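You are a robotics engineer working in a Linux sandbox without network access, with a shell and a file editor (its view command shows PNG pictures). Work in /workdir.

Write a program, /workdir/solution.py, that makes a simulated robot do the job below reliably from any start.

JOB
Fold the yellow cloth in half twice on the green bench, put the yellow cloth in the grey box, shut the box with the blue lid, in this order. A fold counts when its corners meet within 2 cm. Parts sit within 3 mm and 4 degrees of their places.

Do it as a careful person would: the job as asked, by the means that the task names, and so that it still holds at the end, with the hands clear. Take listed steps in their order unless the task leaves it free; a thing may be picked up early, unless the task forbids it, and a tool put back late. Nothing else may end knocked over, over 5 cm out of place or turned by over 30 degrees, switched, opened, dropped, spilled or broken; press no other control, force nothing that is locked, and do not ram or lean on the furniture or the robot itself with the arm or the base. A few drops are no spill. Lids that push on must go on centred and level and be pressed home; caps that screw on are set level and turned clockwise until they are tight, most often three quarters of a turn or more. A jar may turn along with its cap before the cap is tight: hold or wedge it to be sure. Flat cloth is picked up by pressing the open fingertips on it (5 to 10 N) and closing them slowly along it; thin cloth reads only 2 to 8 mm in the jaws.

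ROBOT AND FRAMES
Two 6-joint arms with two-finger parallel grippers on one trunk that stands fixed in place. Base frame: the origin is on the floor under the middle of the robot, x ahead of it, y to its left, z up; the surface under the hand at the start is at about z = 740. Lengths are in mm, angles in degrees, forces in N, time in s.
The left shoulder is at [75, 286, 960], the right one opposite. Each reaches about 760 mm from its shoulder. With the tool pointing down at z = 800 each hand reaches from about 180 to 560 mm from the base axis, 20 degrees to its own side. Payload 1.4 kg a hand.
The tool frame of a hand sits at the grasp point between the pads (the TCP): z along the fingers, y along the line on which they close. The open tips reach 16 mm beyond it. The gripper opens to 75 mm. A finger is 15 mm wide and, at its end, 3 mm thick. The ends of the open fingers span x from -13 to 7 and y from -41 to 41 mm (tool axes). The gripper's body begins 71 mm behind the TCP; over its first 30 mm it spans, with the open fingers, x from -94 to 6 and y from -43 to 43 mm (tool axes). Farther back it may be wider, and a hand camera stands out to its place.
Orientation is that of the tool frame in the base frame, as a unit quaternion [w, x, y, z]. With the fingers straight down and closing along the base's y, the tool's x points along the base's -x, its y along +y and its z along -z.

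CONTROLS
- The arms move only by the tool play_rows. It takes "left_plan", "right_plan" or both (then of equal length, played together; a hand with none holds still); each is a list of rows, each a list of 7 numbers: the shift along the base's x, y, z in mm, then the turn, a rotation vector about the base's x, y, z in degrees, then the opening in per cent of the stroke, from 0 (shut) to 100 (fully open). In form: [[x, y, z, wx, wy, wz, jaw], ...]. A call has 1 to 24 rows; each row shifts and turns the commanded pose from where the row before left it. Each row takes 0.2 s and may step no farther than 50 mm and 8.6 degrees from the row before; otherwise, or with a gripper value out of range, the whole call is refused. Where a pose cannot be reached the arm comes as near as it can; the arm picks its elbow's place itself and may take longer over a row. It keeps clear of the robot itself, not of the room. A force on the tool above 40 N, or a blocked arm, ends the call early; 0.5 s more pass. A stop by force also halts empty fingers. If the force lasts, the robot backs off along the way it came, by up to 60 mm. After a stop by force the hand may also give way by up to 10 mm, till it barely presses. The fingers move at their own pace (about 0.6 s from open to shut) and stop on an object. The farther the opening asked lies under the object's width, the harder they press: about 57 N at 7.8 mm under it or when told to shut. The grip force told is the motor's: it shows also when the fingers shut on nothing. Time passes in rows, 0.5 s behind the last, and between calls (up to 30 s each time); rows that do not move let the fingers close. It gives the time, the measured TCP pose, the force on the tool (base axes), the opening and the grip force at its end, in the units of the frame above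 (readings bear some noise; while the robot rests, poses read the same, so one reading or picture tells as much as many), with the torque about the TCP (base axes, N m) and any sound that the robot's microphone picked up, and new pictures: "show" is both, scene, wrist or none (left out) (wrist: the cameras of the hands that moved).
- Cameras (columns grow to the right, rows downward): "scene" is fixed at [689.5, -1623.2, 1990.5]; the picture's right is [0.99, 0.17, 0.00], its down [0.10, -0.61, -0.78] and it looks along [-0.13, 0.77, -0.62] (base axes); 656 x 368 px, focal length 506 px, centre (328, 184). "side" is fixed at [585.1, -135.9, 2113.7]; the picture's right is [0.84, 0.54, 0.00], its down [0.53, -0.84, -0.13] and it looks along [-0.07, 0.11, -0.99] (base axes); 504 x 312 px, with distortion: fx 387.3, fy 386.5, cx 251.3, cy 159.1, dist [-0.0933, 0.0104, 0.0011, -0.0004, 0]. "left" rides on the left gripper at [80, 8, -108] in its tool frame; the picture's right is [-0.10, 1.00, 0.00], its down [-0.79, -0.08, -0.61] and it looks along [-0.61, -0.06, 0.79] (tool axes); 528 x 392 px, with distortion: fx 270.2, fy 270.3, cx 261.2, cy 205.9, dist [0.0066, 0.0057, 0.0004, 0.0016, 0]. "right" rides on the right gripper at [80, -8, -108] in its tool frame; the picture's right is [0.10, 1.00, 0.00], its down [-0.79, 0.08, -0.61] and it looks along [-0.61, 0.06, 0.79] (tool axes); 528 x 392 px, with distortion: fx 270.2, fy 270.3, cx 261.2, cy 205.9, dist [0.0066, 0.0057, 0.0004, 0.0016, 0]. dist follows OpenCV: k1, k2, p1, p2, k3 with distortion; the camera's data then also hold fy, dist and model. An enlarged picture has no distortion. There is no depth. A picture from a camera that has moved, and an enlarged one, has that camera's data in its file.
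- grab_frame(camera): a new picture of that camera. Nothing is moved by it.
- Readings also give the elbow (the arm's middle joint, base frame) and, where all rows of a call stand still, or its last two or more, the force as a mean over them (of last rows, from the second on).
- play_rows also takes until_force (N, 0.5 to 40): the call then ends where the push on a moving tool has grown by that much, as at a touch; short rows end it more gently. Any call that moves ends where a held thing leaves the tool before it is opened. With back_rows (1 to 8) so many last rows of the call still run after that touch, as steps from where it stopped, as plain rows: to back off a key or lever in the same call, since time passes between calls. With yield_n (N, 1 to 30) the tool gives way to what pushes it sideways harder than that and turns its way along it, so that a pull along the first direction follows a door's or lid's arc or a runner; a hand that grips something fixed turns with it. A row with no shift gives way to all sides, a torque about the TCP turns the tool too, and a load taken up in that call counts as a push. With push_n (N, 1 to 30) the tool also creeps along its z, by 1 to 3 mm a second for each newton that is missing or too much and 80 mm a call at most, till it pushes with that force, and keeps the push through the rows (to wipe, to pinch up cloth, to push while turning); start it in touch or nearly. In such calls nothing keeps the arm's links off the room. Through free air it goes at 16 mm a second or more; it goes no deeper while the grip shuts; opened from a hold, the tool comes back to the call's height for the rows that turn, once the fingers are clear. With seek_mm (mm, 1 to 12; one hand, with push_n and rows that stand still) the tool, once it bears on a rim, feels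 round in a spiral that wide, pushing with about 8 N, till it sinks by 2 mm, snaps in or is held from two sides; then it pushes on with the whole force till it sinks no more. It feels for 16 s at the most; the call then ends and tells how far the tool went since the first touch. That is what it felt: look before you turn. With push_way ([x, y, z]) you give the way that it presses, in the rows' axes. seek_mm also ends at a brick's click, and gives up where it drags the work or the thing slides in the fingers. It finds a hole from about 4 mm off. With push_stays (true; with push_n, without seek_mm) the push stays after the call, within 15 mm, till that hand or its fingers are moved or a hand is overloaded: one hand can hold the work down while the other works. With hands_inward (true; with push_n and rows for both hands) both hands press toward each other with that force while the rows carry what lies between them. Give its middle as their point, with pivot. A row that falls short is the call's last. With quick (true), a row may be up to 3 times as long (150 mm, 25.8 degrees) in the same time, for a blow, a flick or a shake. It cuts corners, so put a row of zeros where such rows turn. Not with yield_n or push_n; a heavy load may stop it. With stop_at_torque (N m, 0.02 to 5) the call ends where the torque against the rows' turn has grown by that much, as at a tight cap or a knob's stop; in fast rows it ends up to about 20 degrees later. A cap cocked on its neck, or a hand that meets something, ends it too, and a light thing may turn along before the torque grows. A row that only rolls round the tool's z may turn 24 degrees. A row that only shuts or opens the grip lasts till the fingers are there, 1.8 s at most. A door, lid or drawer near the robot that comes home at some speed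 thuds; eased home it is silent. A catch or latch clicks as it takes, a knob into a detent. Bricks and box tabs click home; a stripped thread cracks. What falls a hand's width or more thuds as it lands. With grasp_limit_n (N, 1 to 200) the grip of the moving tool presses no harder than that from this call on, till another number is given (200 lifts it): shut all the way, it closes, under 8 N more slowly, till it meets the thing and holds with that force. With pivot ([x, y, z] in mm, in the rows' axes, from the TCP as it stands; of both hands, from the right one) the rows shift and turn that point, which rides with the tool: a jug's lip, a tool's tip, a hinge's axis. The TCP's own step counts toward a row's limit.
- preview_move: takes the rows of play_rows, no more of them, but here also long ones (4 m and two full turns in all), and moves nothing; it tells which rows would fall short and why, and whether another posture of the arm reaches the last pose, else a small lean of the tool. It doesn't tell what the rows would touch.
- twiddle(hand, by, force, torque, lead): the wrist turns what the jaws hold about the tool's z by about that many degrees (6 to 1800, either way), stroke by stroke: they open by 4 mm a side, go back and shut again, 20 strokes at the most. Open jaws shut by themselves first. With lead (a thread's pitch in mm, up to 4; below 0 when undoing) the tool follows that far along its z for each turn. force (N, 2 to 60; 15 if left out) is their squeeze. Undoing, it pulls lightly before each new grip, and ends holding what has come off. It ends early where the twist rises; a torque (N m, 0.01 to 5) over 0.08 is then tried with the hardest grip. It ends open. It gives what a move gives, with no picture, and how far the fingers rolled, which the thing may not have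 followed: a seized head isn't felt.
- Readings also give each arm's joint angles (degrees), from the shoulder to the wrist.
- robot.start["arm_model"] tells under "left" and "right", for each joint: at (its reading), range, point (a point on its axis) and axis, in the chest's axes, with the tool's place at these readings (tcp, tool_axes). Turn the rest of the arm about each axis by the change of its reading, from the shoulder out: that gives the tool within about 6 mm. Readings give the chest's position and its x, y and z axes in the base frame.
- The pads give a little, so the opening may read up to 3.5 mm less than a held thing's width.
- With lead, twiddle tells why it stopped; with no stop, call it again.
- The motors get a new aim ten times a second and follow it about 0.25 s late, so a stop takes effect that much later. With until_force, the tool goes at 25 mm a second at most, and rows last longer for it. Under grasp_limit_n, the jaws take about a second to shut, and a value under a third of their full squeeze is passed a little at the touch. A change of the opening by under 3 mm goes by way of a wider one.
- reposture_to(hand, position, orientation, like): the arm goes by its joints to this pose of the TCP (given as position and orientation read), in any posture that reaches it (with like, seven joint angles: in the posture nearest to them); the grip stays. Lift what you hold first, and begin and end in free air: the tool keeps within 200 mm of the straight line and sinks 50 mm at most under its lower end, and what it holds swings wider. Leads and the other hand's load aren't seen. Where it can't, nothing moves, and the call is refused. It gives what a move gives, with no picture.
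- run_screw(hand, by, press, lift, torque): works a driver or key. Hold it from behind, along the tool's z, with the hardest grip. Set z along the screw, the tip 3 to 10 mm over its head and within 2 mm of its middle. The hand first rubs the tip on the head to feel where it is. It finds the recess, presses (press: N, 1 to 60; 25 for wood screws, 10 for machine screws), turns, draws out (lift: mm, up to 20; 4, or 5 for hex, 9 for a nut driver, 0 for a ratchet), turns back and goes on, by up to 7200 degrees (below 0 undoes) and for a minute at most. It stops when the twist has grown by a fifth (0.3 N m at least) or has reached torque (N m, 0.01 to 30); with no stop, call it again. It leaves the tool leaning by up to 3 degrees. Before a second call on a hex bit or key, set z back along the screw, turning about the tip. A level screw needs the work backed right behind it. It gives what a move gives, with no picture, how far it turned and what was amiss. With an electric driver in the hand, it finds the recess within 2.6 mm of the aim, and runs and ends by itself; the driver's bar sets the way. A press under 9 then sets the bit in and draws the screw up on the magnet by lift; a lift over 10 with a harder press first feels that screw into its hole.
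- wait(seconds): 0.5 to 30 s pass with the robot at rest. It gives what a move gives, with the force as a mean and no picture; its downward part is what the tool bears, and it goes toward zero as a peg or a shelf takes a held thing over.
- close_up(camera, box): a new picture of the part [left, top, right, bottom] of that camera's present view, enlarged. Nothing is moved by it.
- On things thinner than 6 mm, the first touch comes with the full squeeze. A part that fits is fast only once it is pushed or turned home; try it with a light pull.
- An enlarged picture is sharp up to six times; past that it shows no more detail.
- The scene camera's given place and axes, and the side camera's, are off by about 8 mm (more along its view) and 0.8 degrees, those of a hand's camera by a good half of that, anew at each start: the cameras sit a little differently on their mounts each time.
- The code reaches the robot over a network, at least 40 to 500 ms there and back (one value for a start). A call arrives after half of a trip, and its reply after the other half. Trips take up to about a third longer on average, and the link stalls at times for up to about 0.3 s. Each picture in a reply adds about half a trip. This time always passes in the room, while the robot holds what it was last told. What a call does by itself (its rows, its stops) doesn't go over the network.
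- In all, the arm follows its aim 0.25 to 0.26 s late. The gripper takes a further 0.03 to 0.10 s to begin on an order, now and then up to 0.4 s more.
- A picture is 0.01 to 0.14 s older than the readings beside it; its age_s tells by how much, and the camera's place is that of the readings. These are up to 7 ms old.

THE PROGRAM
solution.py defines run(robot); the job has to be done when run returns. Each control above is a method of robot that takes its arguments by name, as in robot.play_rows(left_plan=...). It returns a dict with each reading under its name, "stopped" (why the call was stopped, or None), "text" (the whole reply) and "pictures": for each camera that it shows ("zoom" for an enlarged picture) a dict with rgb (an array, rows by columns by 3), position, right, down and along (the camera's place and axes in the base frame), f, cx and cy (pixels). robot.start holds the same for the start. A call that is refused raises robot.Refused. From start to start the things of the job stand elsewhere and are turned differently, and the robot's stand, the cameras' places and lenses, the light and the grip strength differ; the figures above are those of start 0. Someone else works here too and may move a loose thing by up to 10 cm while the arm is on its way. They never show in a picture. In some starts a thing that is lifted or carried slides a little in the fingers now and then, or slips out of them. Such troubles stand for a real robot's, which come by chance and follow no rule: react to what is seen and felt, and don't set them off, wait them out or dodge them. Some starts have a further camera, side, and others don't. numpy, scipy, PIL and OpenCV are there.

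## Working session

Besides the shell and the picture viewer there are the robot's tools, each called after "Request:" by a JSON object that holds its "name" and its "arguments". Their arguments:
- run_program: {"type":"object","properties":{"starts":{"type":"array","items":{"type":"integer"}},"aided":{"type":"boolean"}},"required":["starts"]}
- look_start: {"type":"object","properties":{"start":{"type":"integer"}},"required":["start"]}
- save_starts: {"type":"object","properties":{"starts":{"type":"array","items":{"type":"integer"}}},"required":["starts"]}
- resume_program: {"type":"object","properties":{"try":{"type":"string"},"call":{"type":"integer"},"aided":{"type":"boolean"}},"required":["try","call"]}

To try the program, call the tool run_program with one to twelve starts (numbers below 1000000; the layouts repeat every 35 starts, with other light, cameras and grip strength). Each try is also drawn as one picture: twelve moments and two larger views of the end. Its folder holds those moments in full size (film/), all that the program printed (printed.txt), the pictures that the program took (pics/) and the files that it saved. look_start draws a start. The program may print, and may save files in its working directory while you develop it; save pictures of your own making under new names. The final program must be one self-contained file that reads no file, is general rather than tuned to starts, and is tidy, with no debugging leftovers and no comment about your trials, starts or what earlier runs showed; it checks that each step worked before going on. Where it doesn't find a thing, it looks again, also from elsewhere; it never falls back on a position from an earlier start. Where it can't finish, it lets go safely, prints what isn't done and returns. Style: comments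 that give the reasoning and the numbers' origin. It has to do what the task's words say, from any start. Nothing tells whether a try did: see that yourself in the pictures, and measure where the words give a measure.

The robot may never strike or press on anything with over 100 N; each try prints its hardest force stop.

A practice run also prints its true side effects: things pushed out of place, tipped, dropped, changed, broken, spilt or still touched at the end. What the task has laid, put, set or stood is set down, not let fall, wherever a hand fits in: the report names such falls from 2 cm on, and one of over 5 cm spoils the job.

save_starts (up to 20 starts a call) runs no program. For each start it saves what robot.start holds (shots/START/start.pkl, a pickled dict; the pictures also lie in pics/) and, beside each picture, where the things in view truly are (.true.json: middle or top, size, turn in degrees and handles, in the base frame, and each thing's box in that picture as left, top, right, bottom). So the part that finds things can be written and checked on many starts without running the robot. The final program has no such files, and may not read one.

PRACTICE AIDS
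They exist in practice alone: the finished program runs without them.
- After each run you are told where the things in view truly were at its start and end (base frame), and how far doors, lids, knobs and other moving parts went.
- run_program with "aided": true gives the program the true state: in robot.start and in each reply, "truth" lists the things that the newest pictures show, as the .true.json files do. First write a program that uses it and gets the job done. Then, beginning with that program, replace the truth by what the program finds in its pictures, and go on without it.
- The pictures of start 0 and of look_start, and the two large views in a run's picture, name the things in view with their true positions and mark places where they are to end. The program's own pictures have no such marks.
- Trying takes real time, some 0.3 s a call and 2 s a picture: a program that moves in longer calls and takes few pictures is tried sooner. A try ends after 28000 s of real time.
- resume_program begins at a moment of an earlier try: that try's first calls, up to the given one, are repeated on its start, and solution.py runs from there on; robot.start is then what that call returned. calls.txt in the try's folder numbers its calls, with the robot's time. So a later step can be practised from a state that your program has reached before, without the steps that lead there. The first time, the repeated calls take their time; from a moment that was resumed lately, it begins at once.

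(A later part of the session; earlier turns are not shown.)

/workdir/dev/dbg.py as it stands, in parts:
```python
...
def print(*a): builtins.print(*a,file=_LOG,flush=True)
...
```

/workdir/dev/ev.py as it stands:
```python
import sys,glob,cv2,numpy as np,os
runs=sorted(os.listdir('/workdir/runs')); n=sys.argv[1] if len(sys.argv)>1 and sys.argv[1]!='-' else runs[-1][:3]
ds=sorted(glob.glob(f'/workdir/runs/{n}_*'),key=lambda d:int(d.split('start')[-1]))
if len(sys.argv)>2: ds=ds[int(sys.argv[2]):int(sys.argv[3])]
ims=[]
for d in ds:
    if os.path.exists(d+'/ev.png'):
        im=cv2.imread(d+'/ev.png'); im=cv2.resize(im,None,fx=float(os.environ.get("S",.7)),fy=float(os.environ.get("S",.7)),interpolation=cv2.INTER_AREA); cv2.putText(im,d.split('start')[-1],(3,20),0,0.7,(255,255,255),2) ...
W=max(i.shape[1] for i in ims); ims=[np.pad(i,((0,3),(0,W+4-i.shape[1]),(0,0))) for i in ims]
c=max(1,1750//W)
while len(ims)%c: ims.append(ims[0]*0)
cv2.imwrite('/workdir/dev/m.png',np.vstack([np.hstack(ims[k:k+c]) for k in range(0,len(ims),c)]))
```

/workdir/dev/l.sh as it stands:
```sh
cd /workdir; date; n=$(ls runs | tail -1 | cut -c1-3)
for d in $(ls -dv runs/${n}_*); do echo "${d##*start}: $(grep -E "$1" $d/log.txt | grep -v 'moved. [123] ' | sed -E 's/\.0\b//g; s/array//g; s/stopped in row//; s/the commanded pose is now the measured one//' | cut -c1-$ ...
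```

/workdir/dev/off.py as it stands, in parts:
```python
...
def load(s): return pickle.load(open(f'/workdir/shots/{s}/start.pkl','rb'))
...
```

```bash
cd /workdir && sed -n 240,385p src/a_base.py
```

```text
        local = (np.asarray(points, float).reshape(-1, 3) - self.place) @ self.axes
        flat = local[:, :2] / np.maximum(local[:, 2:], 1e-6)
        ahead = (local[:, 2] > 1) & (np.abs(flat).max(axis=1) < 1.5)
        x, y = np.where(ahead[:, None], flat, 0.0).T
        k1, k2, p1, p2, k3 = self.dist
        r2 = x * x + y * y
        radial = 1 + r2 * (k1 + r2 * (k2 + r2 * k3))
        bent = np.c_[x * radial + 2 * p1 * x * y + p2 * (r2 + 2 * x * x),
                     y * radial + p1 * (r2 + 2 * y * y) + 2 * p2 * x * y]
        return np.where(ahead[:, None], bent * np.diag(self.matrix)[:2] + self.matrix[:2, 2], -1e4)

    def at(self, image, pixels, order=0):
        pixels = np.asarray(pixels)
        return ndimage.map_coordinates(image, [pixels[..., 1], pixels[..., 0]], order=order)

    def border(self, mask, outside, shade, every=5):
        """Sub-pixel points where the mask meets the outside mask."""
        labels, _ = ndimage.label(mask)
        mask = mask & (np.bincount(labels.ravel())[labels] > 300)
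        contours = cv2.findContours(mask.astype(np.uint8), cv2.RETR_EXTERNAL, cv2.CHAIN_APPROX_NONE)[0]
        if not contours:
            return np.zeros((0, 2))
        pixels = np.vstack([c[::every, 0] for c in contours])
        pixels = pixels[((pixels > 6) & (pixels < np.array(mask.shape[::-1]) - 7)).all(axis=1)]
        slope = np.dstack(np.gradient(cv2.GaussianBlur(mask.astype(np.float32), (0, 0), 2))[::-1])
        out = -slope[pixels[:, 1], pixels[:, 0]]
        out /= np.linalg.norm(out, axis=1, keepdims=True) + 1e-9
        keep = self.at(outside, pixels + 5 * out) & self.at(outside, pixels + 3 * out)
        pixels, out = pixels[keep], out[keep]
        steps = np.arange(-4, 4.01, 0.25)
        profile = self.at(shade, pixels[:, None] + steps[:, None] * out[:, None], 1)
        high, low = profile[:, :4].mean(axis=1), profile[:, -4:].mean(axis=1)
        share = np.clip((profile - low[:, None]) / (high - low + 1e-6)[:, None], 0, 1)
        return pixels + out * (0.25 * share.sum(axis=1) - 4.125)[:, None]

    def yellowness(self):
        return self.rgb.astype(np.float32) @ np.float32([1.0, 0.3, -0.8])

    def rim(self, colour):
        rgb = self.rgb.astype(np.float32)
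        return self.border(getattr(self, colour), self.green, rgb @ np.float32([0.5, -1.0, 0.5]), 3)

    def cloth_border(self, every=5):
        return self.border(self.yellow, self.green, self.yellowness(), every)


def finger_apexes(view):
    """Pixels of the two finger ends, each only where cloth lies behind it."""
    arm, found = view.arm, {}
    shade = view.yellowness()
    for sign in (1, -1):
        local = (APEX * [1, sign, 1] - arm.mount[0]) @ arm.mount[1]
        u, v = np.round(view.matrix @ local / local[2])[:2].astype(int)
        left, top = u - 40, v - 35
        patch, cloth = shade[top:v + 35, left:u + 40], view.yellow[top:v + 35, left:u + 40]
        if cloth.mean() < 0.3:
            continue
        bright, dark = np.median(patch[cloth]), np.percentile(patch, 2)
        fine = cv2.resize(patch, None, fx=4, fy=4, interpolation=cv2.INTER_LINEAR)
        labels, _ = ndimage.label(fine < (bright + dark) / 2)
        lowest = labels[-1][labels[-1] > 0]
        if len(lowest) == 0:
            continue
        rows, columns = np.nonzero(labels == np.bincount(lowest).argmax())
        end = rows < rows.min() + 8
        apex = np.array([left + (columns[end].mean() + 0.5) / 4 - 0.5, top + rows.min() / 4 - 0.5])
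        around = np.linspace(np.pi, 2 * np.pi, 9)
        if rows.min() > 8 and np.ptp(columns[end]) < 40 and view.at(
                view.yellow, apex + 6 * np.c_[np.cos(around), np.sin(around)]).all():
            found[sign] = apex
    return found


def outline_miss(points, corners, bows):
    nearest, miss, normals = np.full(len(points), 1e9), np.zeros(len(points)), np.zeros((len(points), 2))
    for k in range(4):
        edge = corners[(k + 1) % 4] - corners[k]
        length = np.linalg.norm(edge)
        normal = np.array([edge[1], -edge[0]]) / length
        along = (points - corners[k]) @ edge / length ** 2
        within = np.clip(along, 0, 1)
        off = (points - corners[k]) @ normal - np.sin(np.pi * np.outer(within, 1 + np.arange(EDGE_TERMS))) @ bows[k]
        distance = np.hypot(off, (along - within) * length)
        closer = distance < nearest
        nearest[closer], miss[closer], normals[closer] = distance[closer], np.copysign(distance, off)[closer], normal
    return miss, normals


def find_cloth(views, bench):
    """Rough corners, anticlockwise, from a vote of all views on a grid over the bench."""
    votes = 0
    for view in views:
        pixels = view.pixels(GRID + UP * bench)
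        votes = votes + view.at(view.yellow, pixels).astype(int) - view.at(view.green, pixels)
    labels, count = ndimage.label(ndimage.binary_opening(votes.reshape(GRID.shape[:2]) > 0, iterations=2))
    if count == 0:
        return None
    cells = GRID[labels == 1 + np.bincount(labels.ravel())[1:].argmax()][:, :2]
    corners = cv2.boxPoints(cv2.minAreaRect(cells.astype(np.float32))).astype(float)
    corners = corners[np.argsort([bearing(c) for c in corners - corners.mean(axis=0)])]
    return np.c_[corners, np.full(4, bench)]


class Sheet:
    """The outline of the cloth as it lies: four corners, anticlockwise, and four wavy edges."""

    def __init__(self, corners, bows):
        self.corners, self.bows = corners, bows
        self.middle = corners.mean(axis=0)
        self.edges = np.roll(corners, -1, axis=0) - corners
        self.lengths = np.linalg.norm(self.edges, axis=1)
        self.normals = np.cross(self.edges, UP) / self.lengths[:, None]

    def facing(self, way):
        return int(np.argmax(self.normals @ way))

    def on_edge(self, k, share=0.5):
        bow = self.bows[k] @ np.sin(np.pi * share * (1 + np.arange(EDGE_TERMS)))
        return self.corners[k] + share * self.edges[k] + bow * self.normals[k]


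def trace_sheet(views, bench, thickness, guess=None):
    corners = find_cloth(views, bench) if guess is None else guess
    if corners is None:
        return None
    points, weights = [], []
    for view in views:
        seen = view.on_level(view.cloth_border(4), bench + 2)
        sight = seen - view.place
        normals = outline_miss(seen[:, :2], corners[:, :2], np.zeros((4, EDGE_TERMS)))[1]
        slope = (sight[:, :2] * normals).sum(axis=1) / -sight[:, 2]
        hidden = thickness * np.maximum(slope, 0)
        points.append(seen[:, :2] - normals * hidden[:, None] / 2)
        weights.append(1 / np.hypot(np.linalg.norm(sight, axis=1) / 250 * np.hypot(1, slope), hidden / 2))
    points, weights = np.vstack(points), np.concatenate(weights)
    near = np.abs(outline_miss(points, corners[:, :2], np.zeros((4, EDGE_TERMS)))[0]) < 45
    points, weights = points[near], weights[near]

    def miss(x):
        return outline_miss(points, x[:8].reshape(4, 2), x[8:].reshape(4, -1))[0] * weights

    x = fit([(miss, np.arange(8 + 4 * EDGE_TERMS))], np.r_[corners[:, :2].ravel(), np.zeros(4 * EDGE_TERMS)],
            np.r_[np.full(8, 10.0), np.tile(4.0 / (1 + np.arange(EDGE_TERMS)), 4)], [20, 10, 6, 4, 3, 3])
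    sheet = Sheet(np.c_[x[:8].reshape(4, 2), np.full(4, bench)], x[8:].reshape(4, -1))
    sheet.points = points
    return sheet
```

Request:
{"name": "run_program", "arguments": {"starts": [0,1,3,6,7,11,13,17,21,24], "aided": true}}

```text
start 0: the program ran to its end; ended at 501 s after 258 calls; force stops 0; side effects: none; picture: runs/070_start0/film.png
truly, at the start (base frame, mm): yellow cloth middle [379.0, -26.0, 741.0]; green bench top [549.0, 0.0, 740.0], turned -90.0 degrees; box top [400.0, -320.0, 744.0], turned -90.0 degrees; blue lid middle [392.0, 344.0, 758.0], turned -119.0 degrees; grey box middle [400.0, -320.0, 762.0], turned -90.0 degrees
truly, at the end (base frame, mm): yellow cloth middle [394.0, -322.0, 756.0]; green bench top [549.0, 0.0, 740.0], turned -90.0 degrees; box top [400.0, -321.0, 744.0], turned -90.0 degrees; blue lid middle [400.0, -322.0, 795.0], turned -90.0 degrees; grey box middle [400.0, -321.0, 762.0], turned -90.0 degrees
fold: the fingers did not get both layers
Done.

start 1: the program ran to its end; ended at 366 s after 203 calls; force stops 0; side effects: none; picture: runs/070_start1/film.png
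truly, at the start (base frame, mm): yellow cloth middle [479.0, -72.0, 741.0]; green bench top [599.0, -50.0, 740.0], turned -90.0 degrees; box top [450.0, -370.0, 744.0], turned -90.0 degrees; blue lid middle [436.0, 246.0, 758.0], turned 1.0 degrees; grey box middle [450.0, -370.0, 762.0], turned -90.0 degrees
truly, at the end (base frame, mm): yellow cloth middle [457.0, -369.0, 761.0]; green bench top [599.0, -50.0, 740.0], turned -90.0 degrees; box top [450.0, -370.0, 744.0], turned -90.0 degrees; blue lid middle [449.0, -371.0, 795.0], turned 0.0 degrees; grey box middle [450.0, -370.0, 762.0], turned -90.0 degrees
Done.

start 3: the program ran to its end; ended at 396 s after 201 calls; force stops 0; side effects: none; picture: runs/070_start3/film.png
truly, at the start (base frame, mm): yellow cloth middle [392.0, 21.0, 741.0]; green bench top [549.0, 0.0, 740.0], turned -90.0 degrees; box top [400.0, -320.0, 744.0], turned -90.0 degrees; blue lid middle [432.0, 356.0, 758.0], turned 54.0 degrees; grey box middle [400.0, -320.0, 762.0], turned -90.0 degrees
truly, at the end (base frame, mm): yellow cloth middle [402.0, -321.0, 758.0]; green bench top [549.0, 0.0, 740.0], turned -90.0 degrees; box top [400.0, -320.0, 744.0], turned -90.0 degrees; blue lid middle [399.0, -321.0, 795.0], turned 90.0 degrees; grey box middle [400.0, -320.0, 762.0], turned -90.0 degrees
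shut: the lid has been moved
Done.

start 6: the program ran to its end; ended at 460 s after 222 calls; force stops 0; side effects: none; picture: runs/070_start6/film.png
truly, at the start (base frame, mm): yellow cloth middle [558.0, -131.0, 741.0]; green bench top [649.0, -100.0, 740.0], turned -90.0 degrees; box top [500.0, -420.0, 744.0], turned -90.0 degrees; blue lid middle [626.0, 242.0, 758.0], turned -33.0 degrees; grey box middle [500.0, -420.0, 762.0], turned -90.0 degrees
truly, at the end (base frame, mm): yellow cloth middle [513.0, -424.0, 762.0]; green bench top [649.0, -100.0, 740.0], turned -90.0 degrees; box top [500.0, -420.0, 744.0], turned -90.0 degrees; blue lid middle [500.0, -420.0, 795.0], turned 0.0 degrees; grey box middle [500.0, -420.0, 762.0], turned -90.0 degrees
Done.

start 7: the program ran to its end; ended at 621 s after 300 calls; force stops 0; side effects: none; picture: runs/070_start7/film.png
truly, at the start (base frame, mm): yellow cloth middle [515.0, -38.0, 741.0]; green bench top [649.0, -50.0, 740.0], turned -90.0 degrees; box top [500.0, -370.0, 744.0], turned -90.0 degrees; blue lid middle [479.0, 251.0, 758.0], turned -159.0 degrees; grey box middle [500.0, -370.0, 762.0], turned -90.0 degrees
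truly, at the end (base frame, mm): yellow cloth middle [503.0, -372.0, 759.0]; green bench top [649.0, -50.0, 740.0], turned -90.0 degrees; box top [500.0, -373.0, 744.0], turned -91.0 degrees; blue lid middle [500.0, -374.0, 795.0], turned 180.0 degrees; grey box middle [500.0, -373.0, 762.0], turned -91.0 degrees
shut: the lid has been moved
shut: the lid slipped out of the fingers
Done.

start 11: the program ran to its end; ended at 448 s after 218 calls; force stops 0; side effects: none; picture: runs/070_start11/film.png
truly, at the start (base frame, mm): yellow cloth middle [448.0, -67.0, 741.0]; green bench top [549.0, -100.0, 740.0], turned -90.0 degrees; box top [400.0, -420.0, 744.0], turned -90.0 degrees; blue lid middle [377.0, 327.0, 758.0], turned 161.0 degrees; grey box middle [400.0, -420.0, 762.0], turned -90.0 degrees
truly, at the end (base frame, mm): yellow cloth middle [406.0, -423.0, 756.0]; green bench top [549.0, -100.0, 740.0], turned -90.0 degrees; box top [400.0, -420.0, 744.0], turned -90.0 degrees; blue lid middle [399.0, -421.0, 795.0], turned 180.0 degrees; grey box middle [400.0, -420.0, 762.0], turned -90.0 degrees
shut: the lid has been moved
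Done.

start 13: the program ran to its end; ended at 353 s after 191 calls; force stops 0; side effects: none; picture: runs/070_start13/film.png
truly, at the start (base frame, mm): yellow cloth middle [426.0, -17.0, 741.0]; green bench top [599.0, 0.0, 740.0], turned -90.0 degrees; box top [450.0, -320.0, 744.0], turned -90.0 degrees; blue lid middle [504.0, 355.0, 758.0], turned 124.0 degrees; grey box middle [450.0, -320.0, 762.0], turned -90.0 degrees
truly, at the end (base frame, mm): yellow cloth middle [453.0, -329.0, 760.0]; green bench top [599.0, 0.0, 740.0], turned -90.0 degrees; box top [450.0, -321.0, 744.0], turned -90.0 degrees; blue lid middle [450.0, -322.0, 795.0], turned 90.0 degrees; grey box middle [450.0, -321.0, 762.0], turned -90.0 degrees
Done.

start 17: the program ran to its end; ended at 454 s after 207 calls; force stops 0; side effects: none; picture: runs/070_start17/film.png
truly, at the start (base frame, mm): yellow cloth middle [499.0, -89.0, 741.0]; green bench top [699.0, -50.0, 740.0], turned -90.0 degrees; box top [550.0, -370.0, 744.0], turned -90.0 degrees; blue lid middle [532.0, 323.0, 758.0], turned -155.0 degrees; grey box middle [550.0, -370.0, 762.0], turned -90.0 degrees
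truly, at the end (base frame, mm): yellow cloth middle [563.0, -380.0, 761.0]; green bench top [699.0, -50.0, 740.0], turned -90.0 degrees; box top [550.0, -372.0, 744.0], turned -90.0 degrees; blue lid middle [550.0, -372.0, 795.0], turned -180.0 degrees; grey box middle [550.0, -372.0, 762.0], turned -90.0 degrees
shut: the fingers missed the knob
Done.

start 21: the program ran to its end; ended at 431 s after 218 calls; force stops 0; side effects: none; picture: runs/070_start21/film.png
truly, at the start (base frame, mm): yellow cloth middle [493.0, -42.0, 741.0]; green bench top [599.0, 0.0, 740.0], turned -90.0 degrees; box top [450.0, -320.0, 744.0], turned -90.0 degrees; blue lid middle [443.0, 329.0, 758.0], turned 66.0 degrees; grey box middle [450.0, -320.0, 762.0], turned -90.0 degrees
truly, at the end (base frame, mm): yellow cloth middle [467.0, -318.0, 758.0]; green bench top [599.0, 0.0, 740.0], turned -90.0 degrees; box top [450.0, -320.0, 744.0], turned -90.0 degrees; blue lid middle [450.0, -321.0, 795.0], turned 90.0 degrees; grey box middle [450.0, -320.0, 762.0], turned -90.0 degrees
Done.

start 24: the program ran to its end; ended at 456 s after 192 calls; force stops 0; side effects: none; picture: runs/070_start24/film.png
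truly, at the start (base frame, mm): yellow cloth middle [454.0, -19.0, 741.0]; green bench top [599.0, 0.0, 740.0], turned -90.0 degrees; box top [450.0, -320.0, 744.0], turned -90.0 degrees; blue lid middle [629.0, 313.0, 758.0], turned -155.0 degrees; grey box middle [450.0, -320.0, 762.0], turned -90.0 degrees
truly, at the end (base frame, mm): yellow cloth middle [447.0, -318.0, 759.0]; green bench top [599.0, 0.0, 740.0], turned -90.0 degrees; box top [450.0, -320.0, 744.0], turned -90.0 degrees; blue lid middle [629.0, 313.0, 758.0], turned -155.0 degrees; grey box middle [450.0, -320.0, 762.0], turned -90.0 degrees
Not done: put the cloth in the box; shut the box
```

```bash
cd /workdir && W=90 bash dev/l.sh 'TROUBLE|^extent|regrip |gather|in box|seat miss|knob |END'; S=.6 python3 dev/ev.py -
```

```text
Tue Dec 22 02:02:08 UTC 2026
0: extent [128, 130, 132, 134] [2.1, 2.2]|extents [[136, 148], [137, None]] 0.1 6.2|extents [[141, None]] 0 1.8|extents [[137, None]] 0.1 1.8|TROUBLE fold the fingers did not get both layers|extents [[131, 134], [136, 138]] 0 2.6|extents [[127, 137]] 5.7 2.6|regrip [130, 124] 3.2 2.6|in box 0 0 None|gather 2.3|gather 2.1|gather 2.5|gather 2.8|gather 5.2|in box 13558 0 -12.75|seat miss [669.   37.4  28.7   0.1]|knob l 437.3 [387.8 347.  750.8] err [-0.6 -0.3 -3.5] [ 0.2 -0.1 -0.1] F [ 0.8 -0.1  0.8] |seat miss [324.4  34.5   0.3   0.2]|knob r 473.4 [399.7   1.7 756. ] err [ 1.1 -0.4 -1.4] [-0.1  0.2 -0.1] F [0.4 0.  0. ] w 2|seat miss [2.1 1.1 0.2 0.2]|END 0|
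1: extent [129, 129, 130, 130] [2.1, 2.3]|extents [[135, 146], [136, None]] 1.9 5|regrip [136, 127] 3.4 2.2|in box 0 0 None|gather 1.2|gather 2.4|gather 3.3|gather 4.8|gather 6.1|in box 11311 0 -13.27|seat miss [618.8  38.4   0.9   0.1]|knob l 305.1 [434.5 247.  751.2] err [-0.3  0.4 -2.5] [-0.1 -0.  -0.1] F [-0.7 -0.2  0.9] |seat miss [378.6  36.4   0.1   0.2]|knob r 339.6 [394.9  -1.5 753.1] err [-0.2 -3.  -3.1] [-0.3  0.3  0. ] F [ 0.3  0.2 -0.2] |seat miss [1.1 0.9 0.2 0.1]|END 0|
3: extent [128, None, 129, 129] [2.2, 2.3]|extents [[137, 130], [134, None]] 3.1 1.7|regrip [137, 119] 5 1.7|in box 0 0 None|gather 2.3|gather 4.1|gather 5.9|gather 6.4|in box 12772 0 -30.08|seat miss [679.1  38.1  36.    0.2]|knob l 318.9 [427.8 355.9 753.1] err [-0.5 -0.9 -1.2] [-0.1  0.2  0.1] F [ 0.3  0.1 -0.2] |seat miss [326.6  35.9   0.2   0. ]|TROUBLE shut the lid has been moved|seat miss [230.   36.4   0.6   0.1]|knob r 372.9 [385.7 -90.4 752.1] err [-0.5  0.2 -2.9] [0.  0.  0.1] F [-0.1 -0.5  0.8] w 2|seat miss [0.7 0.5 0.2 0.2]|END 0|
6: extent [126, 125, 128, 129] [3.1, 2.5]|extents [[138, 132], [129, 137]] 1.8 4.9|extents [[137, 133]] 1.6 4.2|extents [[137, 116]] 2.5 4.1|regrip [123, 114] 4.7 1.5|in box 0 0 None|gather 3.8|gather 5.2|gather 5|gather 5.9|in box 9019 0 -22.98|seat miss [672.7  40.8  33.3   0.1]|knob l 391.8 [627.6 238.7 751.9] err [ 1.1  0.6 -2.2] [-0.1 -0.2 -0. ] F [-1.3  0.3  0.4] |seat miss [437.5  37.9   0.2   0.3]|knob r 428.2 [403.    1.3 753.7] err [-0.3 -1.2 -3.4] [-0.   0.  -0.1] F [1.5 1.2 0.5] w 2|seat miss [1.4 1.8 0.5 0.2]|END 0|
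7: extent [130, 128, 129, 130] [2.3, 2.1]|extents [[135, 131], [131, None]] 5.7 5|regrip [126, 121] 5.9 1.9|in box 0 0 None|gather 1.8|gather 2.5|gather 2.3|gather 2.8|gather 3.2|gather 5.1|gather 7.8|in box 15144 1038 9.18|in box 15556 164 2.26|in box 15056 82 0.09|in box 14288 0 -3.51|seat miss [626.2  38.6  21.4   0.2]|knob l 450.1 [475.7 250.7 750.2] err [-0.5  0.4 -3.1] [ 0.2 -0.2 -0.1] F [ 1.3 -0.4  0.6] |seat miss [379.6  35.4   1.    0.3]|TROUBLE shut the lid has been moved|seat miss [439.9  33.3   1.    0.4]|knob r 510.3 [444.1  57.5 755.7] err [ 1.6 -1.  -0.4] [ 0.1 -0.2  0. ] F [1.4 1.6 0.4] w 2|seat miss [8.6 3.6 0.  0.5]|knob r 552.6 [ 505.3 -378.3  794.3] err [-0.7  0.1 -1.5] [0.1 0.1 0.1] F [-0.6  0.4  0.3] |TROUBLE shut the lid slipped out of the fingers|seat miss [235.   36.9   0.9   0.1]|knob r 588.4 [ 435.7 -151.6  751.2] err [ 0.6 -1.  -3.1] [ 0.1 -0.  -0.2] F [-2.2 -0.5  0.|seat miss [0.5 0.5 0.2 0.2]|END 0|
11: extent [128, 128, 130, 130] [2.7, 2.7]|extents [[142, 132], [136, None]] 7.4 1.8|regrip [125, 124] 4.2 1.8|in box 0 0 None|gather 1.9|gather 3|gather 6.1|gather 4.7|gather 4.9|gather 5.9|in box 14453 0 -22|seat miss [754.4  37.5  19.3   0.2]|TROUBLE shut the lid has been moved|seat miss [676.7  37.4  19.1   0.1]|knob l 376.9 [343.8 250.6 752.8] err [-2.4  0.7 -2. ] [0.  0.5 0.1] F [ 0.8 -0.2 -0.2] w 2|seat miss [389.7  35.6   0.3   0.1]|knob r 414.8 [341.1 -38.9 753.6] err [ 0.5 -0.2 -2.8] [ 0. -0.  0.] F [0.1 0.1 0.6] w 27.2|seat miss [0.6 0.6 0.2 0.2]|END 0|
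13: extent [125, 126, 131, 131] [2.6, 2.7]|extents [[139, 134], [133, 137]] 4.8 4.3|regrip [128, 124] 4.1 1.8|in box 0 0 None|gather 4.4|gather 4.7|gather 5.7|gather 6.6|in box 11529 0 -20.75|seat miss [682.6  39.7  33.4   0.3]|knob l 292.6 [497.6 354.1 750.4] err [ 2.3 -0.1 -1.5] [-0.  -0.2  0.3] F [1.4 0.2 0.4] w 2|seat miss [331.2  36.2   0.2   0.2]|knob r 327.1 [396.4   2.9 754.2] err [-0.1  0.  -2.2] [-0.2 -0.2  0.1] F [-0.3 -0.3  0.5] |seat miss [0.5 0.1 0.1 0.1]|END 0|
17: extent [130, 128, 130, 130] [2.3, 1.9]|extents [[134, 126], [132, None]] 2.9 1.6|regrip [136, 120] 6.3 1.6|in box 0 0 None|gather 2.3|gather 3.3|gather 5.6|gather 6.6|in box 10215 0 -19.84|seat miss [695.9  38.7  24.6   0.2]|knob l 352.5 [528.3 310.4 750.7] err [-0.3 -1.  -2.1] [ 0.1  0.  -0.1] F [0.8 0.3 0.5] w 9|TROUBLE shut the fingers missed the knob|seat miss [663.8  38.   25.    0.2]|knob l 377.1 [469.  285.1 750.5] err [-0.3  0.6 -3.2] [-0.   0.1 -0. ] F [ 1.2 -0.2  0.8] |seat miss [390.6  34.8   0.1   0.3]|knob r 416.6 [459.6   5.  753.7] err [-0.2 -0.2 -2.8] [-0.   0.1 -0. ] F [-1.6 -1.   0.7] |seat miss [0.3 1.4 0.3 0.3]|END 0|
21: extent [124, 126, 128, 128] [2, 2.1]|extents [[136, None], [130, None]] 1.8 2.2|extents [[145, 139]] 2 1.8|regrip [135, 131] 3.6 1.8|in box 0 0 None|gather 1.3|gather 2.3|gather 2.8|gather 4.2|gather 3.2|gather 5.8|in box 13650 0 -16.53|seat miss [653.2  39.4  24.9   0.2]|knob l 374.5 [436.4 328.7 750.9] err [-1.4  0.3 -2.5] [-0.2  0.1 -0. ] F [ 0.2 -0.1 -0.1] |seat miss [334.9  34.8   0.2   0.2]|knob r 405.9 [397.2   2.7 755.1] err [-0.3 -0.9 -2.6] [ 0.1  0.  -0.2] F [0.7 0.8 0.3] w 2|seat miss [2.3 0.1 0.2 0.2]|END 0|
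24: extent [128, 128, 130, 130] [2.1, 2.2]|extents [[138, 142], [132, None]] 1.8 6.3|extents [[143, 129]] 2.2 6.1|regrip [124, 118] 3.7 1.5|in box 0 0 None|gather 1.8|gather 2.9|gather 3.6|gather 4.6|gather 5.4|in box 17076 2070 39.98|in box 16295 1280 27.95|in box 16876 1158 26.76|in box 16703 569 15.6|in box 16746 211 10.16|END 2|
```

View /workdir/dev/m.png

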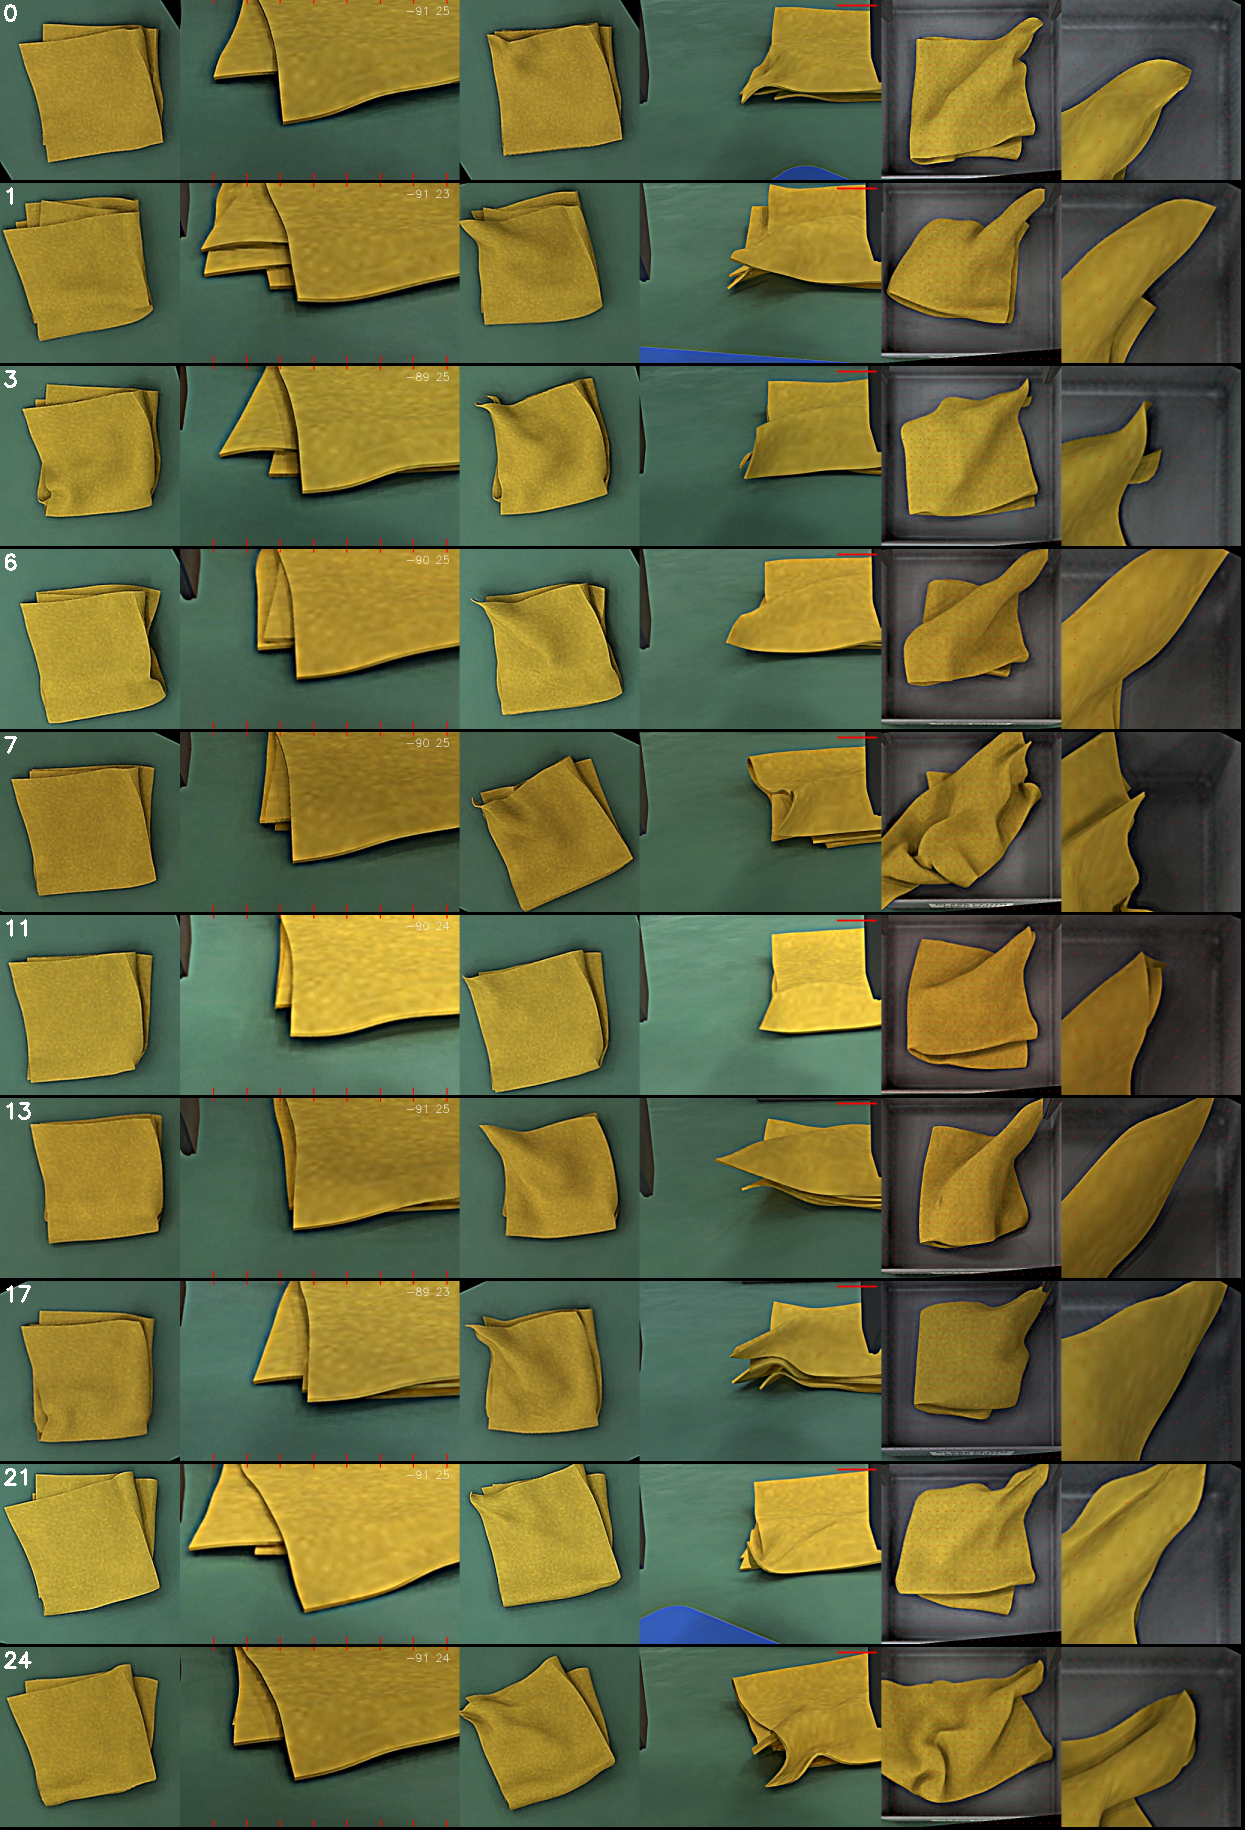

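```bash
cd /workdir && cp -r src dev/src_070; grep -il "nose\|flip" dev/*.py; ls -lt --time-style=+%H:%M dev/e*.py | awk '{print $6,$7}' | tr '\n' ' '; echo; cat dev/t_flip.py; for f in $(grep -il "nose\|flip" dev/e*.py); do echo "== $f"; cut -c1-220 $f | head -70; done | head -150; python3 - <<E
import json,glob
f=sorted(glob.glob('shots/0/**/*.true.json',recursive=True))[0]; print([t for t in (json.load(open(f)) if isinstance(json.load(open(f)),list) else json.load(open(f)).get('things',[])) if 'cloth' in t['name']])
E
```

```text
dev/e15.py
dev/e18.py
dev/e22.py
dev/e24.py
dev/r22.py
01:28 dev/e.py 21:55 dev/ev.py 21:00 dev/e27.py 20:41 dev/e25.py 20:11 dev/e24.py 19:58 dev/e23.py 19:53 dev/e22.py 19:47 dev/e21.py 19:41 dev/e20.py 19:33 dev/e19.py 19:19 dev/e18.py 19:12 dev/e17.py 18:57 dev/e16.py 18:50 dev/e15.py 18:39 dev/e14.py 18:29 dev/e13.py 18:17 dev/e12.py 17:59 dev/e11.py 17:53 dev/e10.py 17:31 dev/e8.py 17:23 dev/e9.py 17:16 dev/e7.py 17:06 dev/e6.py 17:00 dev/e5.py 16:56 dev/e4.py 16:56 dev/ex.py 16:50 dev/e3.py 16:47 dev/e2.py 16:35 dev/e1.py 16:29 dev/e_cal.py 
import pickle,types,sys
exec(open('/workdir/src/a_base.py').read()); exec(open('/workdir/src/b_job.py').read())
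def note(*a): pass
st=pickle.load(open('/workdir/shots/0/start.pkl','rb'))
rig=Rig(types.SimpleNamespace(start=st)); print(rig.left.lengths, rig.left.shoulder, rig.left.base, rig.left.limits.tolist(), rig.left.wrist)
T=((26,26),(20,32),(32,20),(14,38),(38,14),(8,44),(44,8))
for th in (45,35,20,0):
  for name,lean,z in (('pick',3,741),('rel0',0,750),('rel-20',-20,750)):
    print('theta',th,name)
    for x in range(280,560,20):
        row=''
        for y in range(-160,121,20):
            ok=[i for i,t in enumerate(T) if all(a.reaches(*p,4.0) for a,p in pair(rig,np.array([x,y,z*1.]),th,110,t,lean).items())]
            row+=str(ok[0]) if ok else '.'
        if row.strip('.'): print(' ',x,row)
== dev/e15.py
TILTS=((26,26),(20,32),(32,20),(14,38),(38,14))
def side_by_side(rig, middle, angle, span, lean, spare=0.0):
    for tilts in TILTS:
        if all(arm.reaches(tip + spare * way, rot, 4.0) for arm, (tip, rot) in pair(rig, middle, angle, span, tilts, lean).items()
               for way in (unit((tip - arm.base) * [1, 1, 0]), -AHEAD)):
            return np.array(tilts, float)
    return None

def sweep(rig, sheet, pins, way, opening, force):
    arms=list(pins)
    grips=shifted(pins,-way*opening/2)
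    rig.travel(raised(grips,70),opening)
    rig.move([shifted(grips,12*UP)],80); rig.settle(shifted(grips,12*UP))
    rig.press(grips,force); show(rig,'press',arms,grips)
    jaws=list(np.linspace(opening,0,2+int(opening/6))[1:])+[0,0]
    rig.play({a:[a.order(t-way*j/2,r,-force*UP) for j in jaws] for a,(t,r) in pins.items()},jaws)
    show(rig,'shut',arms,pins)
    for a in arms: a.trim=np.zeros(6)
    rig.move([pins],80)

def track(views, sheet, end, bench, shift):
    pivot=sheet.on_edge(end); points=np.vstack([v.on_level(v.cloth_border(3),bench+2) for v in views])
    def local(x,p): return (p-pivot-np.r_[x[:2],0])@turn(UP*x[2])+pivot
    x=np.r_[shift[:2],0]
    for gate in (40,20,10):
        p=local(x,points); off=outline_miss(p[:,:2],sheet.corners[:,:2],sheet.bows)[0]
        near=points[((pivot-p)@sheet.normals[end]<75)&(np.abs(off)<gate)]
        x=fit([(lambda x:outline_miss(local(x,near)[:,:2],sheet.corners[:,:2],sheet.bows)[0],np.arange(3))],np.r_[shift[:2],0],[30,30,10],[gate/2,gate/4,gate/5],x)
    note('track',x,shift,len(near))
    return Sheet((sheet.corners-pivot)@turn(UP*x[2]).T+pivot+np.r_[x[:2],0],sheet.bows)

def flip(rig, sheet, loose, P):
    bite,opening,force,lean=P['bite'],P['opening'],P['force'],P['lean']
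    k=sheet.facing(loose); way=unit(sheet.edges[k]); way=way*np.sign(way[0]); angle=bearing(way)
    near,far=sheet.facing(-way),sheet.facing(way)
    ends=[sheet.on_edge(near,share)+bite*way+UP for share in (20/sheet.lengths[near],1-20/sheet.lengths[near])]
    across=np.cross(UP,way); span=(ends[0]-ends[1])@across; middle=(ends[0]+ends[1])/2
    tilts=side_by_side(rig,middle-way*opening/2,angle,span,lean)
    note('flip',middle,angle,span,tilts,(ends[0]-ends[1])@way)
    def at(mid,tilts,lean,extra=0): 
        return {a:(t+way*a.side*((ends[0]-ends[1])@way)/2*extra,r) for a,(t,r) in pair(rig,mid,angle,span,tilts,lean).items()}
    pins=at(middle,tilts,lean,1)
    radius=(sheet.on_edge(k)-middle)@way; crease=middle+radius*way
    for drag in range(0,200,10):
        last=side_by_side(rig,crease+(radius-drag)*way+10*UP,angle,span,P['back'],10)
        if last is not None: break
    note('drag',drag,radius,last)
    sweep(rig,sheet,pins,way,opening,force)
    carry(rig,[at(middle+15*way+45*UP,tilts,0,1)],50)
    for a in rig.arms: snap(rig,a,'Xup')
    if drag:
        carry(rig,[at(middle+(55-drag)*way+115*UP,tilts,0,1)],60)
    carry(rig,[at(crease+(s-drag)*way+h*UP,last,0) for s,h in ((-20,radius-8),(30,radius-14))],60)
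    views=[rig.look(a) for a in rig.arms]
    moved=track(views,sheet,far,rig.bench,-drag*way); draw(rig,views,moved,'Xtrack')
    way2=unit(moved.edges[k]); way2*=np.sign(way2[0]); across2=np.cross(UP,way2)
    def mirror(s,h,lean):
        out={}
        for a,(t,r) in pair(rig,middle,bearing(way2),span,last,lean).items():
            d=pins[a][0]-sheet.on_edge(k)
            out[a]=(moved.on_edge(k)-(d@way+radius-s)*way2+(d@across)*across2+h*UP,r)
        return out
    path=[mirror(radius*math.cos(t)*0.96,radius*math.sin(t)*0.88,P['back']) for t in np.radians([55,35,20])]+[mirror(radius,P['high'],P['back'])]
    carry(rig,path,50); rig.settle(path[-1])
    for a in rig.arms: snap(rig,a,'Xlaid')
    jaws=[6,14,24,34,44,44]
    rig.play({a:[a.order(t+way2*j/2,r) for j in jaws] for a,(t,r) in path[-1].items()},jaws)
    end=shifted(path[-1],way2*(22+P['iron']))
    rig.move([eased(end),raised(end,70)],50)
    rig.places['cloth']=moved.middle+75*way2
== dev/e18.py
TILTS=((24,24),(19,29),(29,19),(14,34),(34,14))
def side_by_side(rig, middle, angle, span, leans, spare=0.0):
    for lean in leans:
      for tilts in TILTS:
        if all(arm.reaches(tip + spare * way, rot, 4.0) for arm, (tip, rot) in pair(rig, middle, angle, span, tilts, lean).items()
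               for way in (unit((tip - arm.base) * [1, 1, 0]), -AHEAD)):
            return np.array(tilts, float), lean
    return None

def sweep(rig, arm, pin, way, opening, force):
    jaws=list(np.linspace(opening,0,2+int(opening/6))[1:])+[0,0]
    rig.play({arm:[arm.order(pin[0]-way*j/2,pin[1],-force*UP+P['side']*way) for j in jaws]},jaws)
    note('  swept',arm.name,'w',arm.width,'lag',(pin[0]-arm.tip())@way,'z',arm.tip()[2]-rig.bench)
    arm.trim=np.zeros(6)

def track(views, sheet, end, bench, shift):
    pivot=sheet.on_edge(end); points=np.vstack([v.on_level(v.cloth_border(3),bench+2) for v in views])
    def local(x,p): return (p-pivot-np.r_[x[:2],0])@turn(UP*x[2])+pivot
    x=np.r_[shift[:2],0]
    for gate in (40,20,10):
        p=local(x,points); off=outline_miss(p[:,:2],sheet.corners[:,:2],sheet.bows)[0]
        near=points[((pivot-p)@sheet.normals[end]<75)&(np.abs(off)<gate)]
        x=fit([(lambda x:outline_miss(local(x,near)[:,:2],sheet.corners[:,:2],sheet.bows)[0],np.arange(3))],np.r_[shift[:2],0],[30,30,10],[gate/2,gate/4,gate/5],x)
    note('track',x,shift,len(near))
    return Sheet((sheet.corners-pivot)@turn(UP*x[2]).T+pivot+np.r_[x[:2],0],sheet.bows)

def frame(sheet, loose):
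    k=sheet.facing(loose); way=unit(sheet.edges[k]); ends=[sheet.corners[k],sheet.corners[(k+1)%4]]
    if way[0]<0: way,ends=-way,ends[::-1]
    return way,-sheet.normals[k],ends

def flip(rig, sheet, loose):
    bite,opening=P['bite'],P['opening']
    way,inward,(near,far)=frame(sheet,loose); angle=bearing(way); span=P['span']
    oa,sa=rig.arms if loose[1]>0 else rig.arms[::-1]
    middle=near+bite*way+(P['inset']+span/2)*inward+UP
    tilts,_=side_by_side(rig,middle-way*opening/2,angle,span,[P['lean']])
    pins=pair(rig,middle,angle,span,tilts,P['lean'])
    radius=(far-near)@way/2-bite
    for drag in range(0,200,10):
        last=side_by_side(rig,middle+(2*radius-drag)*way+10*UP,angle,span,range(0,P['most']+1,5),20)
        if last is not None: break
    note('flip',middle,angle,tilts,'drag',drag,radius,last)
    grips=shifted(pins,-way*opening/2)
    rig.travel(raised(grips,70),opening)
    rig.move([shifted(grips,25*UP)],80); rig.move([shifted(grips,12*UP)],50); rig.settle(shifted(grips,12*UP))
    rig.press(grips,P['force']); show(rig,'press',None,grips)
    sweep(rig,sa,pins[sa],way,opening,P['force'])
    up=P['up'][0]*way-P['up'][1]*inward+P['up'][2]*UP
    rig.move([{sa:pins[sa]},eased(shifted({sa:pins[sa]},up*[.3,.3,.55])),eased(shifted({sa:pins[sa]},up))],50)
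    tipzoom(rig,oa,'Xraised',90)
    sweep(rig,oa,pins[oa],way,opening,P['force2']); tipzoom(rig,oa,'Xshut',90)
    rig.move([{oa:pins[oa]}],80)
    carry(rig,[pair(rig,middle+(35*way+55*UP),angle,span,tilts)],50)
    tipzoom(rig,oa,'Xup',130)
    if drag:
        carry(rig,[pair(rig,middle+(25-drag)*way+55*UP,angle,span,tilts)],50)
    carry(rig,[pair(rig,middle+(radius-15-drag)*way+(radius-5)*UP,angle,span,tilts),pair(rig,middle+(radius+15-drag)*way+(radius-10)*UP,angle,span,last[0],last[1]/2)],60)
    views=[rig.look(a) for a in rig.arms]
    moved=track(views,sheet,sheet.facing(way),rig.bench,-drag*way)
    way,inward,(near,far)=frame(moved,loose); angle=bearing(way)
    end=far-(bite+P['short'])*way+(P['inset']+span/2)*inward
    tilts,lean=side_by_side(rig,end+P['high']*UP,angle,span,range(0,45,5),15); note('release',end,tilts,lean)
    path=[pair(rig,end-back*way+h*UP,angle,span,tilts,lean) for back,h in ((60,65),(20,25),(0,P['high']))]
    carry(rig,path,50); rig.settle(path[-1])
    tipzoom(rig,oa,'Xlaid',90)
    jaws=[6,14,24,34,44,44]
    rig.play({a:[a.order(*eased(shifted(path[-1],way*j/2))[a]) for j in jaws] for a in rig.arms},jaws)
    end=shifted(path[-1],way*(22+P['iron']))
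    rig.move([eased(end),raised(end,70)],50)
== dev/e22.py
def blade(edge, yaw, lean, opening, roll, tilt=8):
    rot=turn(-lean*heading(yaw+90))@hand_axes(yaw+roll,tilt)
    n=np.cos(np.radians(lean))*heading(yaw)+np.sin(np.radians(lean))*UP
    return edge+n*opening/2, rot

def upright(arm, tip, angle, tilt, lean):
    return tip, turn(-lean*heading(angle+90))@hand_axes(angle-90*arm.side,tilt)
[{'name': 'yellow cloth', 'centre': [379.0, -26.0, 741.0], 'corners': [[232.0, -181.0, 741.0], [535.0, -167.0, 741.0], [516.0, 134.0, 741.0], [213.0, 121.0, 742.0]], 'top_z': 742.0, 'box': [63, -1, 324, 228]}]
```

```bash
cd /workdir && grep -n "'corners'\|\"corners\"" dev/*.py | head; ls runs/070_start0 runs/070_start0/pics | head -40; grep -l corners -r runs/070_start0 | head; cat runs/001*/printed.txt | head -20
```

```text
dev/an_cal.py:52:    C0=np.array([t for t in st['truth'] if t['name']=='yellow cloth'][0]['corners'])[:,:2]
dev/dbg.py:15:    if t: print(tag,'cloth',t.get('corners'),t.get('top_z'))
dev/e1.py:4:    C=np.array(b.thing('yellow cloth')['corners']); c=C.mean(0)
dev/e2.py:28:    T=np.array(thing(robot.start,'yellow cloth')['corners']); print(C,T,bench,np.round(miss,2).tolist(),play,nap)
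dev/lay.py:10:        T=layout(n); c=np.array(T['yellow cloth']['corners']); e=c[1]-c[0]
dev/lib0.py:75:    if t: print(tag,'cloth',t.get('corners'),t.get('top_z'))
dev/list.py:7:    c=np.array(T['yellow cloth']['corners'])
dev/r25.py:6:    if P.get('corners'): corner_views(rig,sheet,1,loose)
dev/t_cal.py:20:    C0=np.array([t for t in st['truth'] if t['name']=='yellow cloth'][0]['corners'])
dev/t_cal.py:33:    print(time.time()-t,'corners',(x[:8].reshape(4,2)-C0[:,:2]).ravel(),'bench',x[8])
runs/070_start0:
calls.txt
ev.png
film
film.png
log.txt
o_e.png
o_q.png
pics
printed.txt
solution.py
z01_inspect_l.png
z02_inspect_r.png
z03_inspect_l.png
z04_inspect_r.png
z05_inspect_l.png
z06_inspect_r.png
z07_locate.png
z08_inspect_l.png
z09_inspect_r.png
z10_locate.png
z11_locate.png
z12_held.png
z13_held.png
z14_locate.png
z15_locate.png
z16_held.png
z17_held.png
z18_locate.png

runs/070_start0/pics:
000_left.json
000_left.png
000_right.json
000_right.png
000_scene.json
000_scene.png
000_side.json
000_side.png
001_scene.json
runs/070_start0/solution.pycat: 'runs/001*/printed.txt': No such file or directory
```

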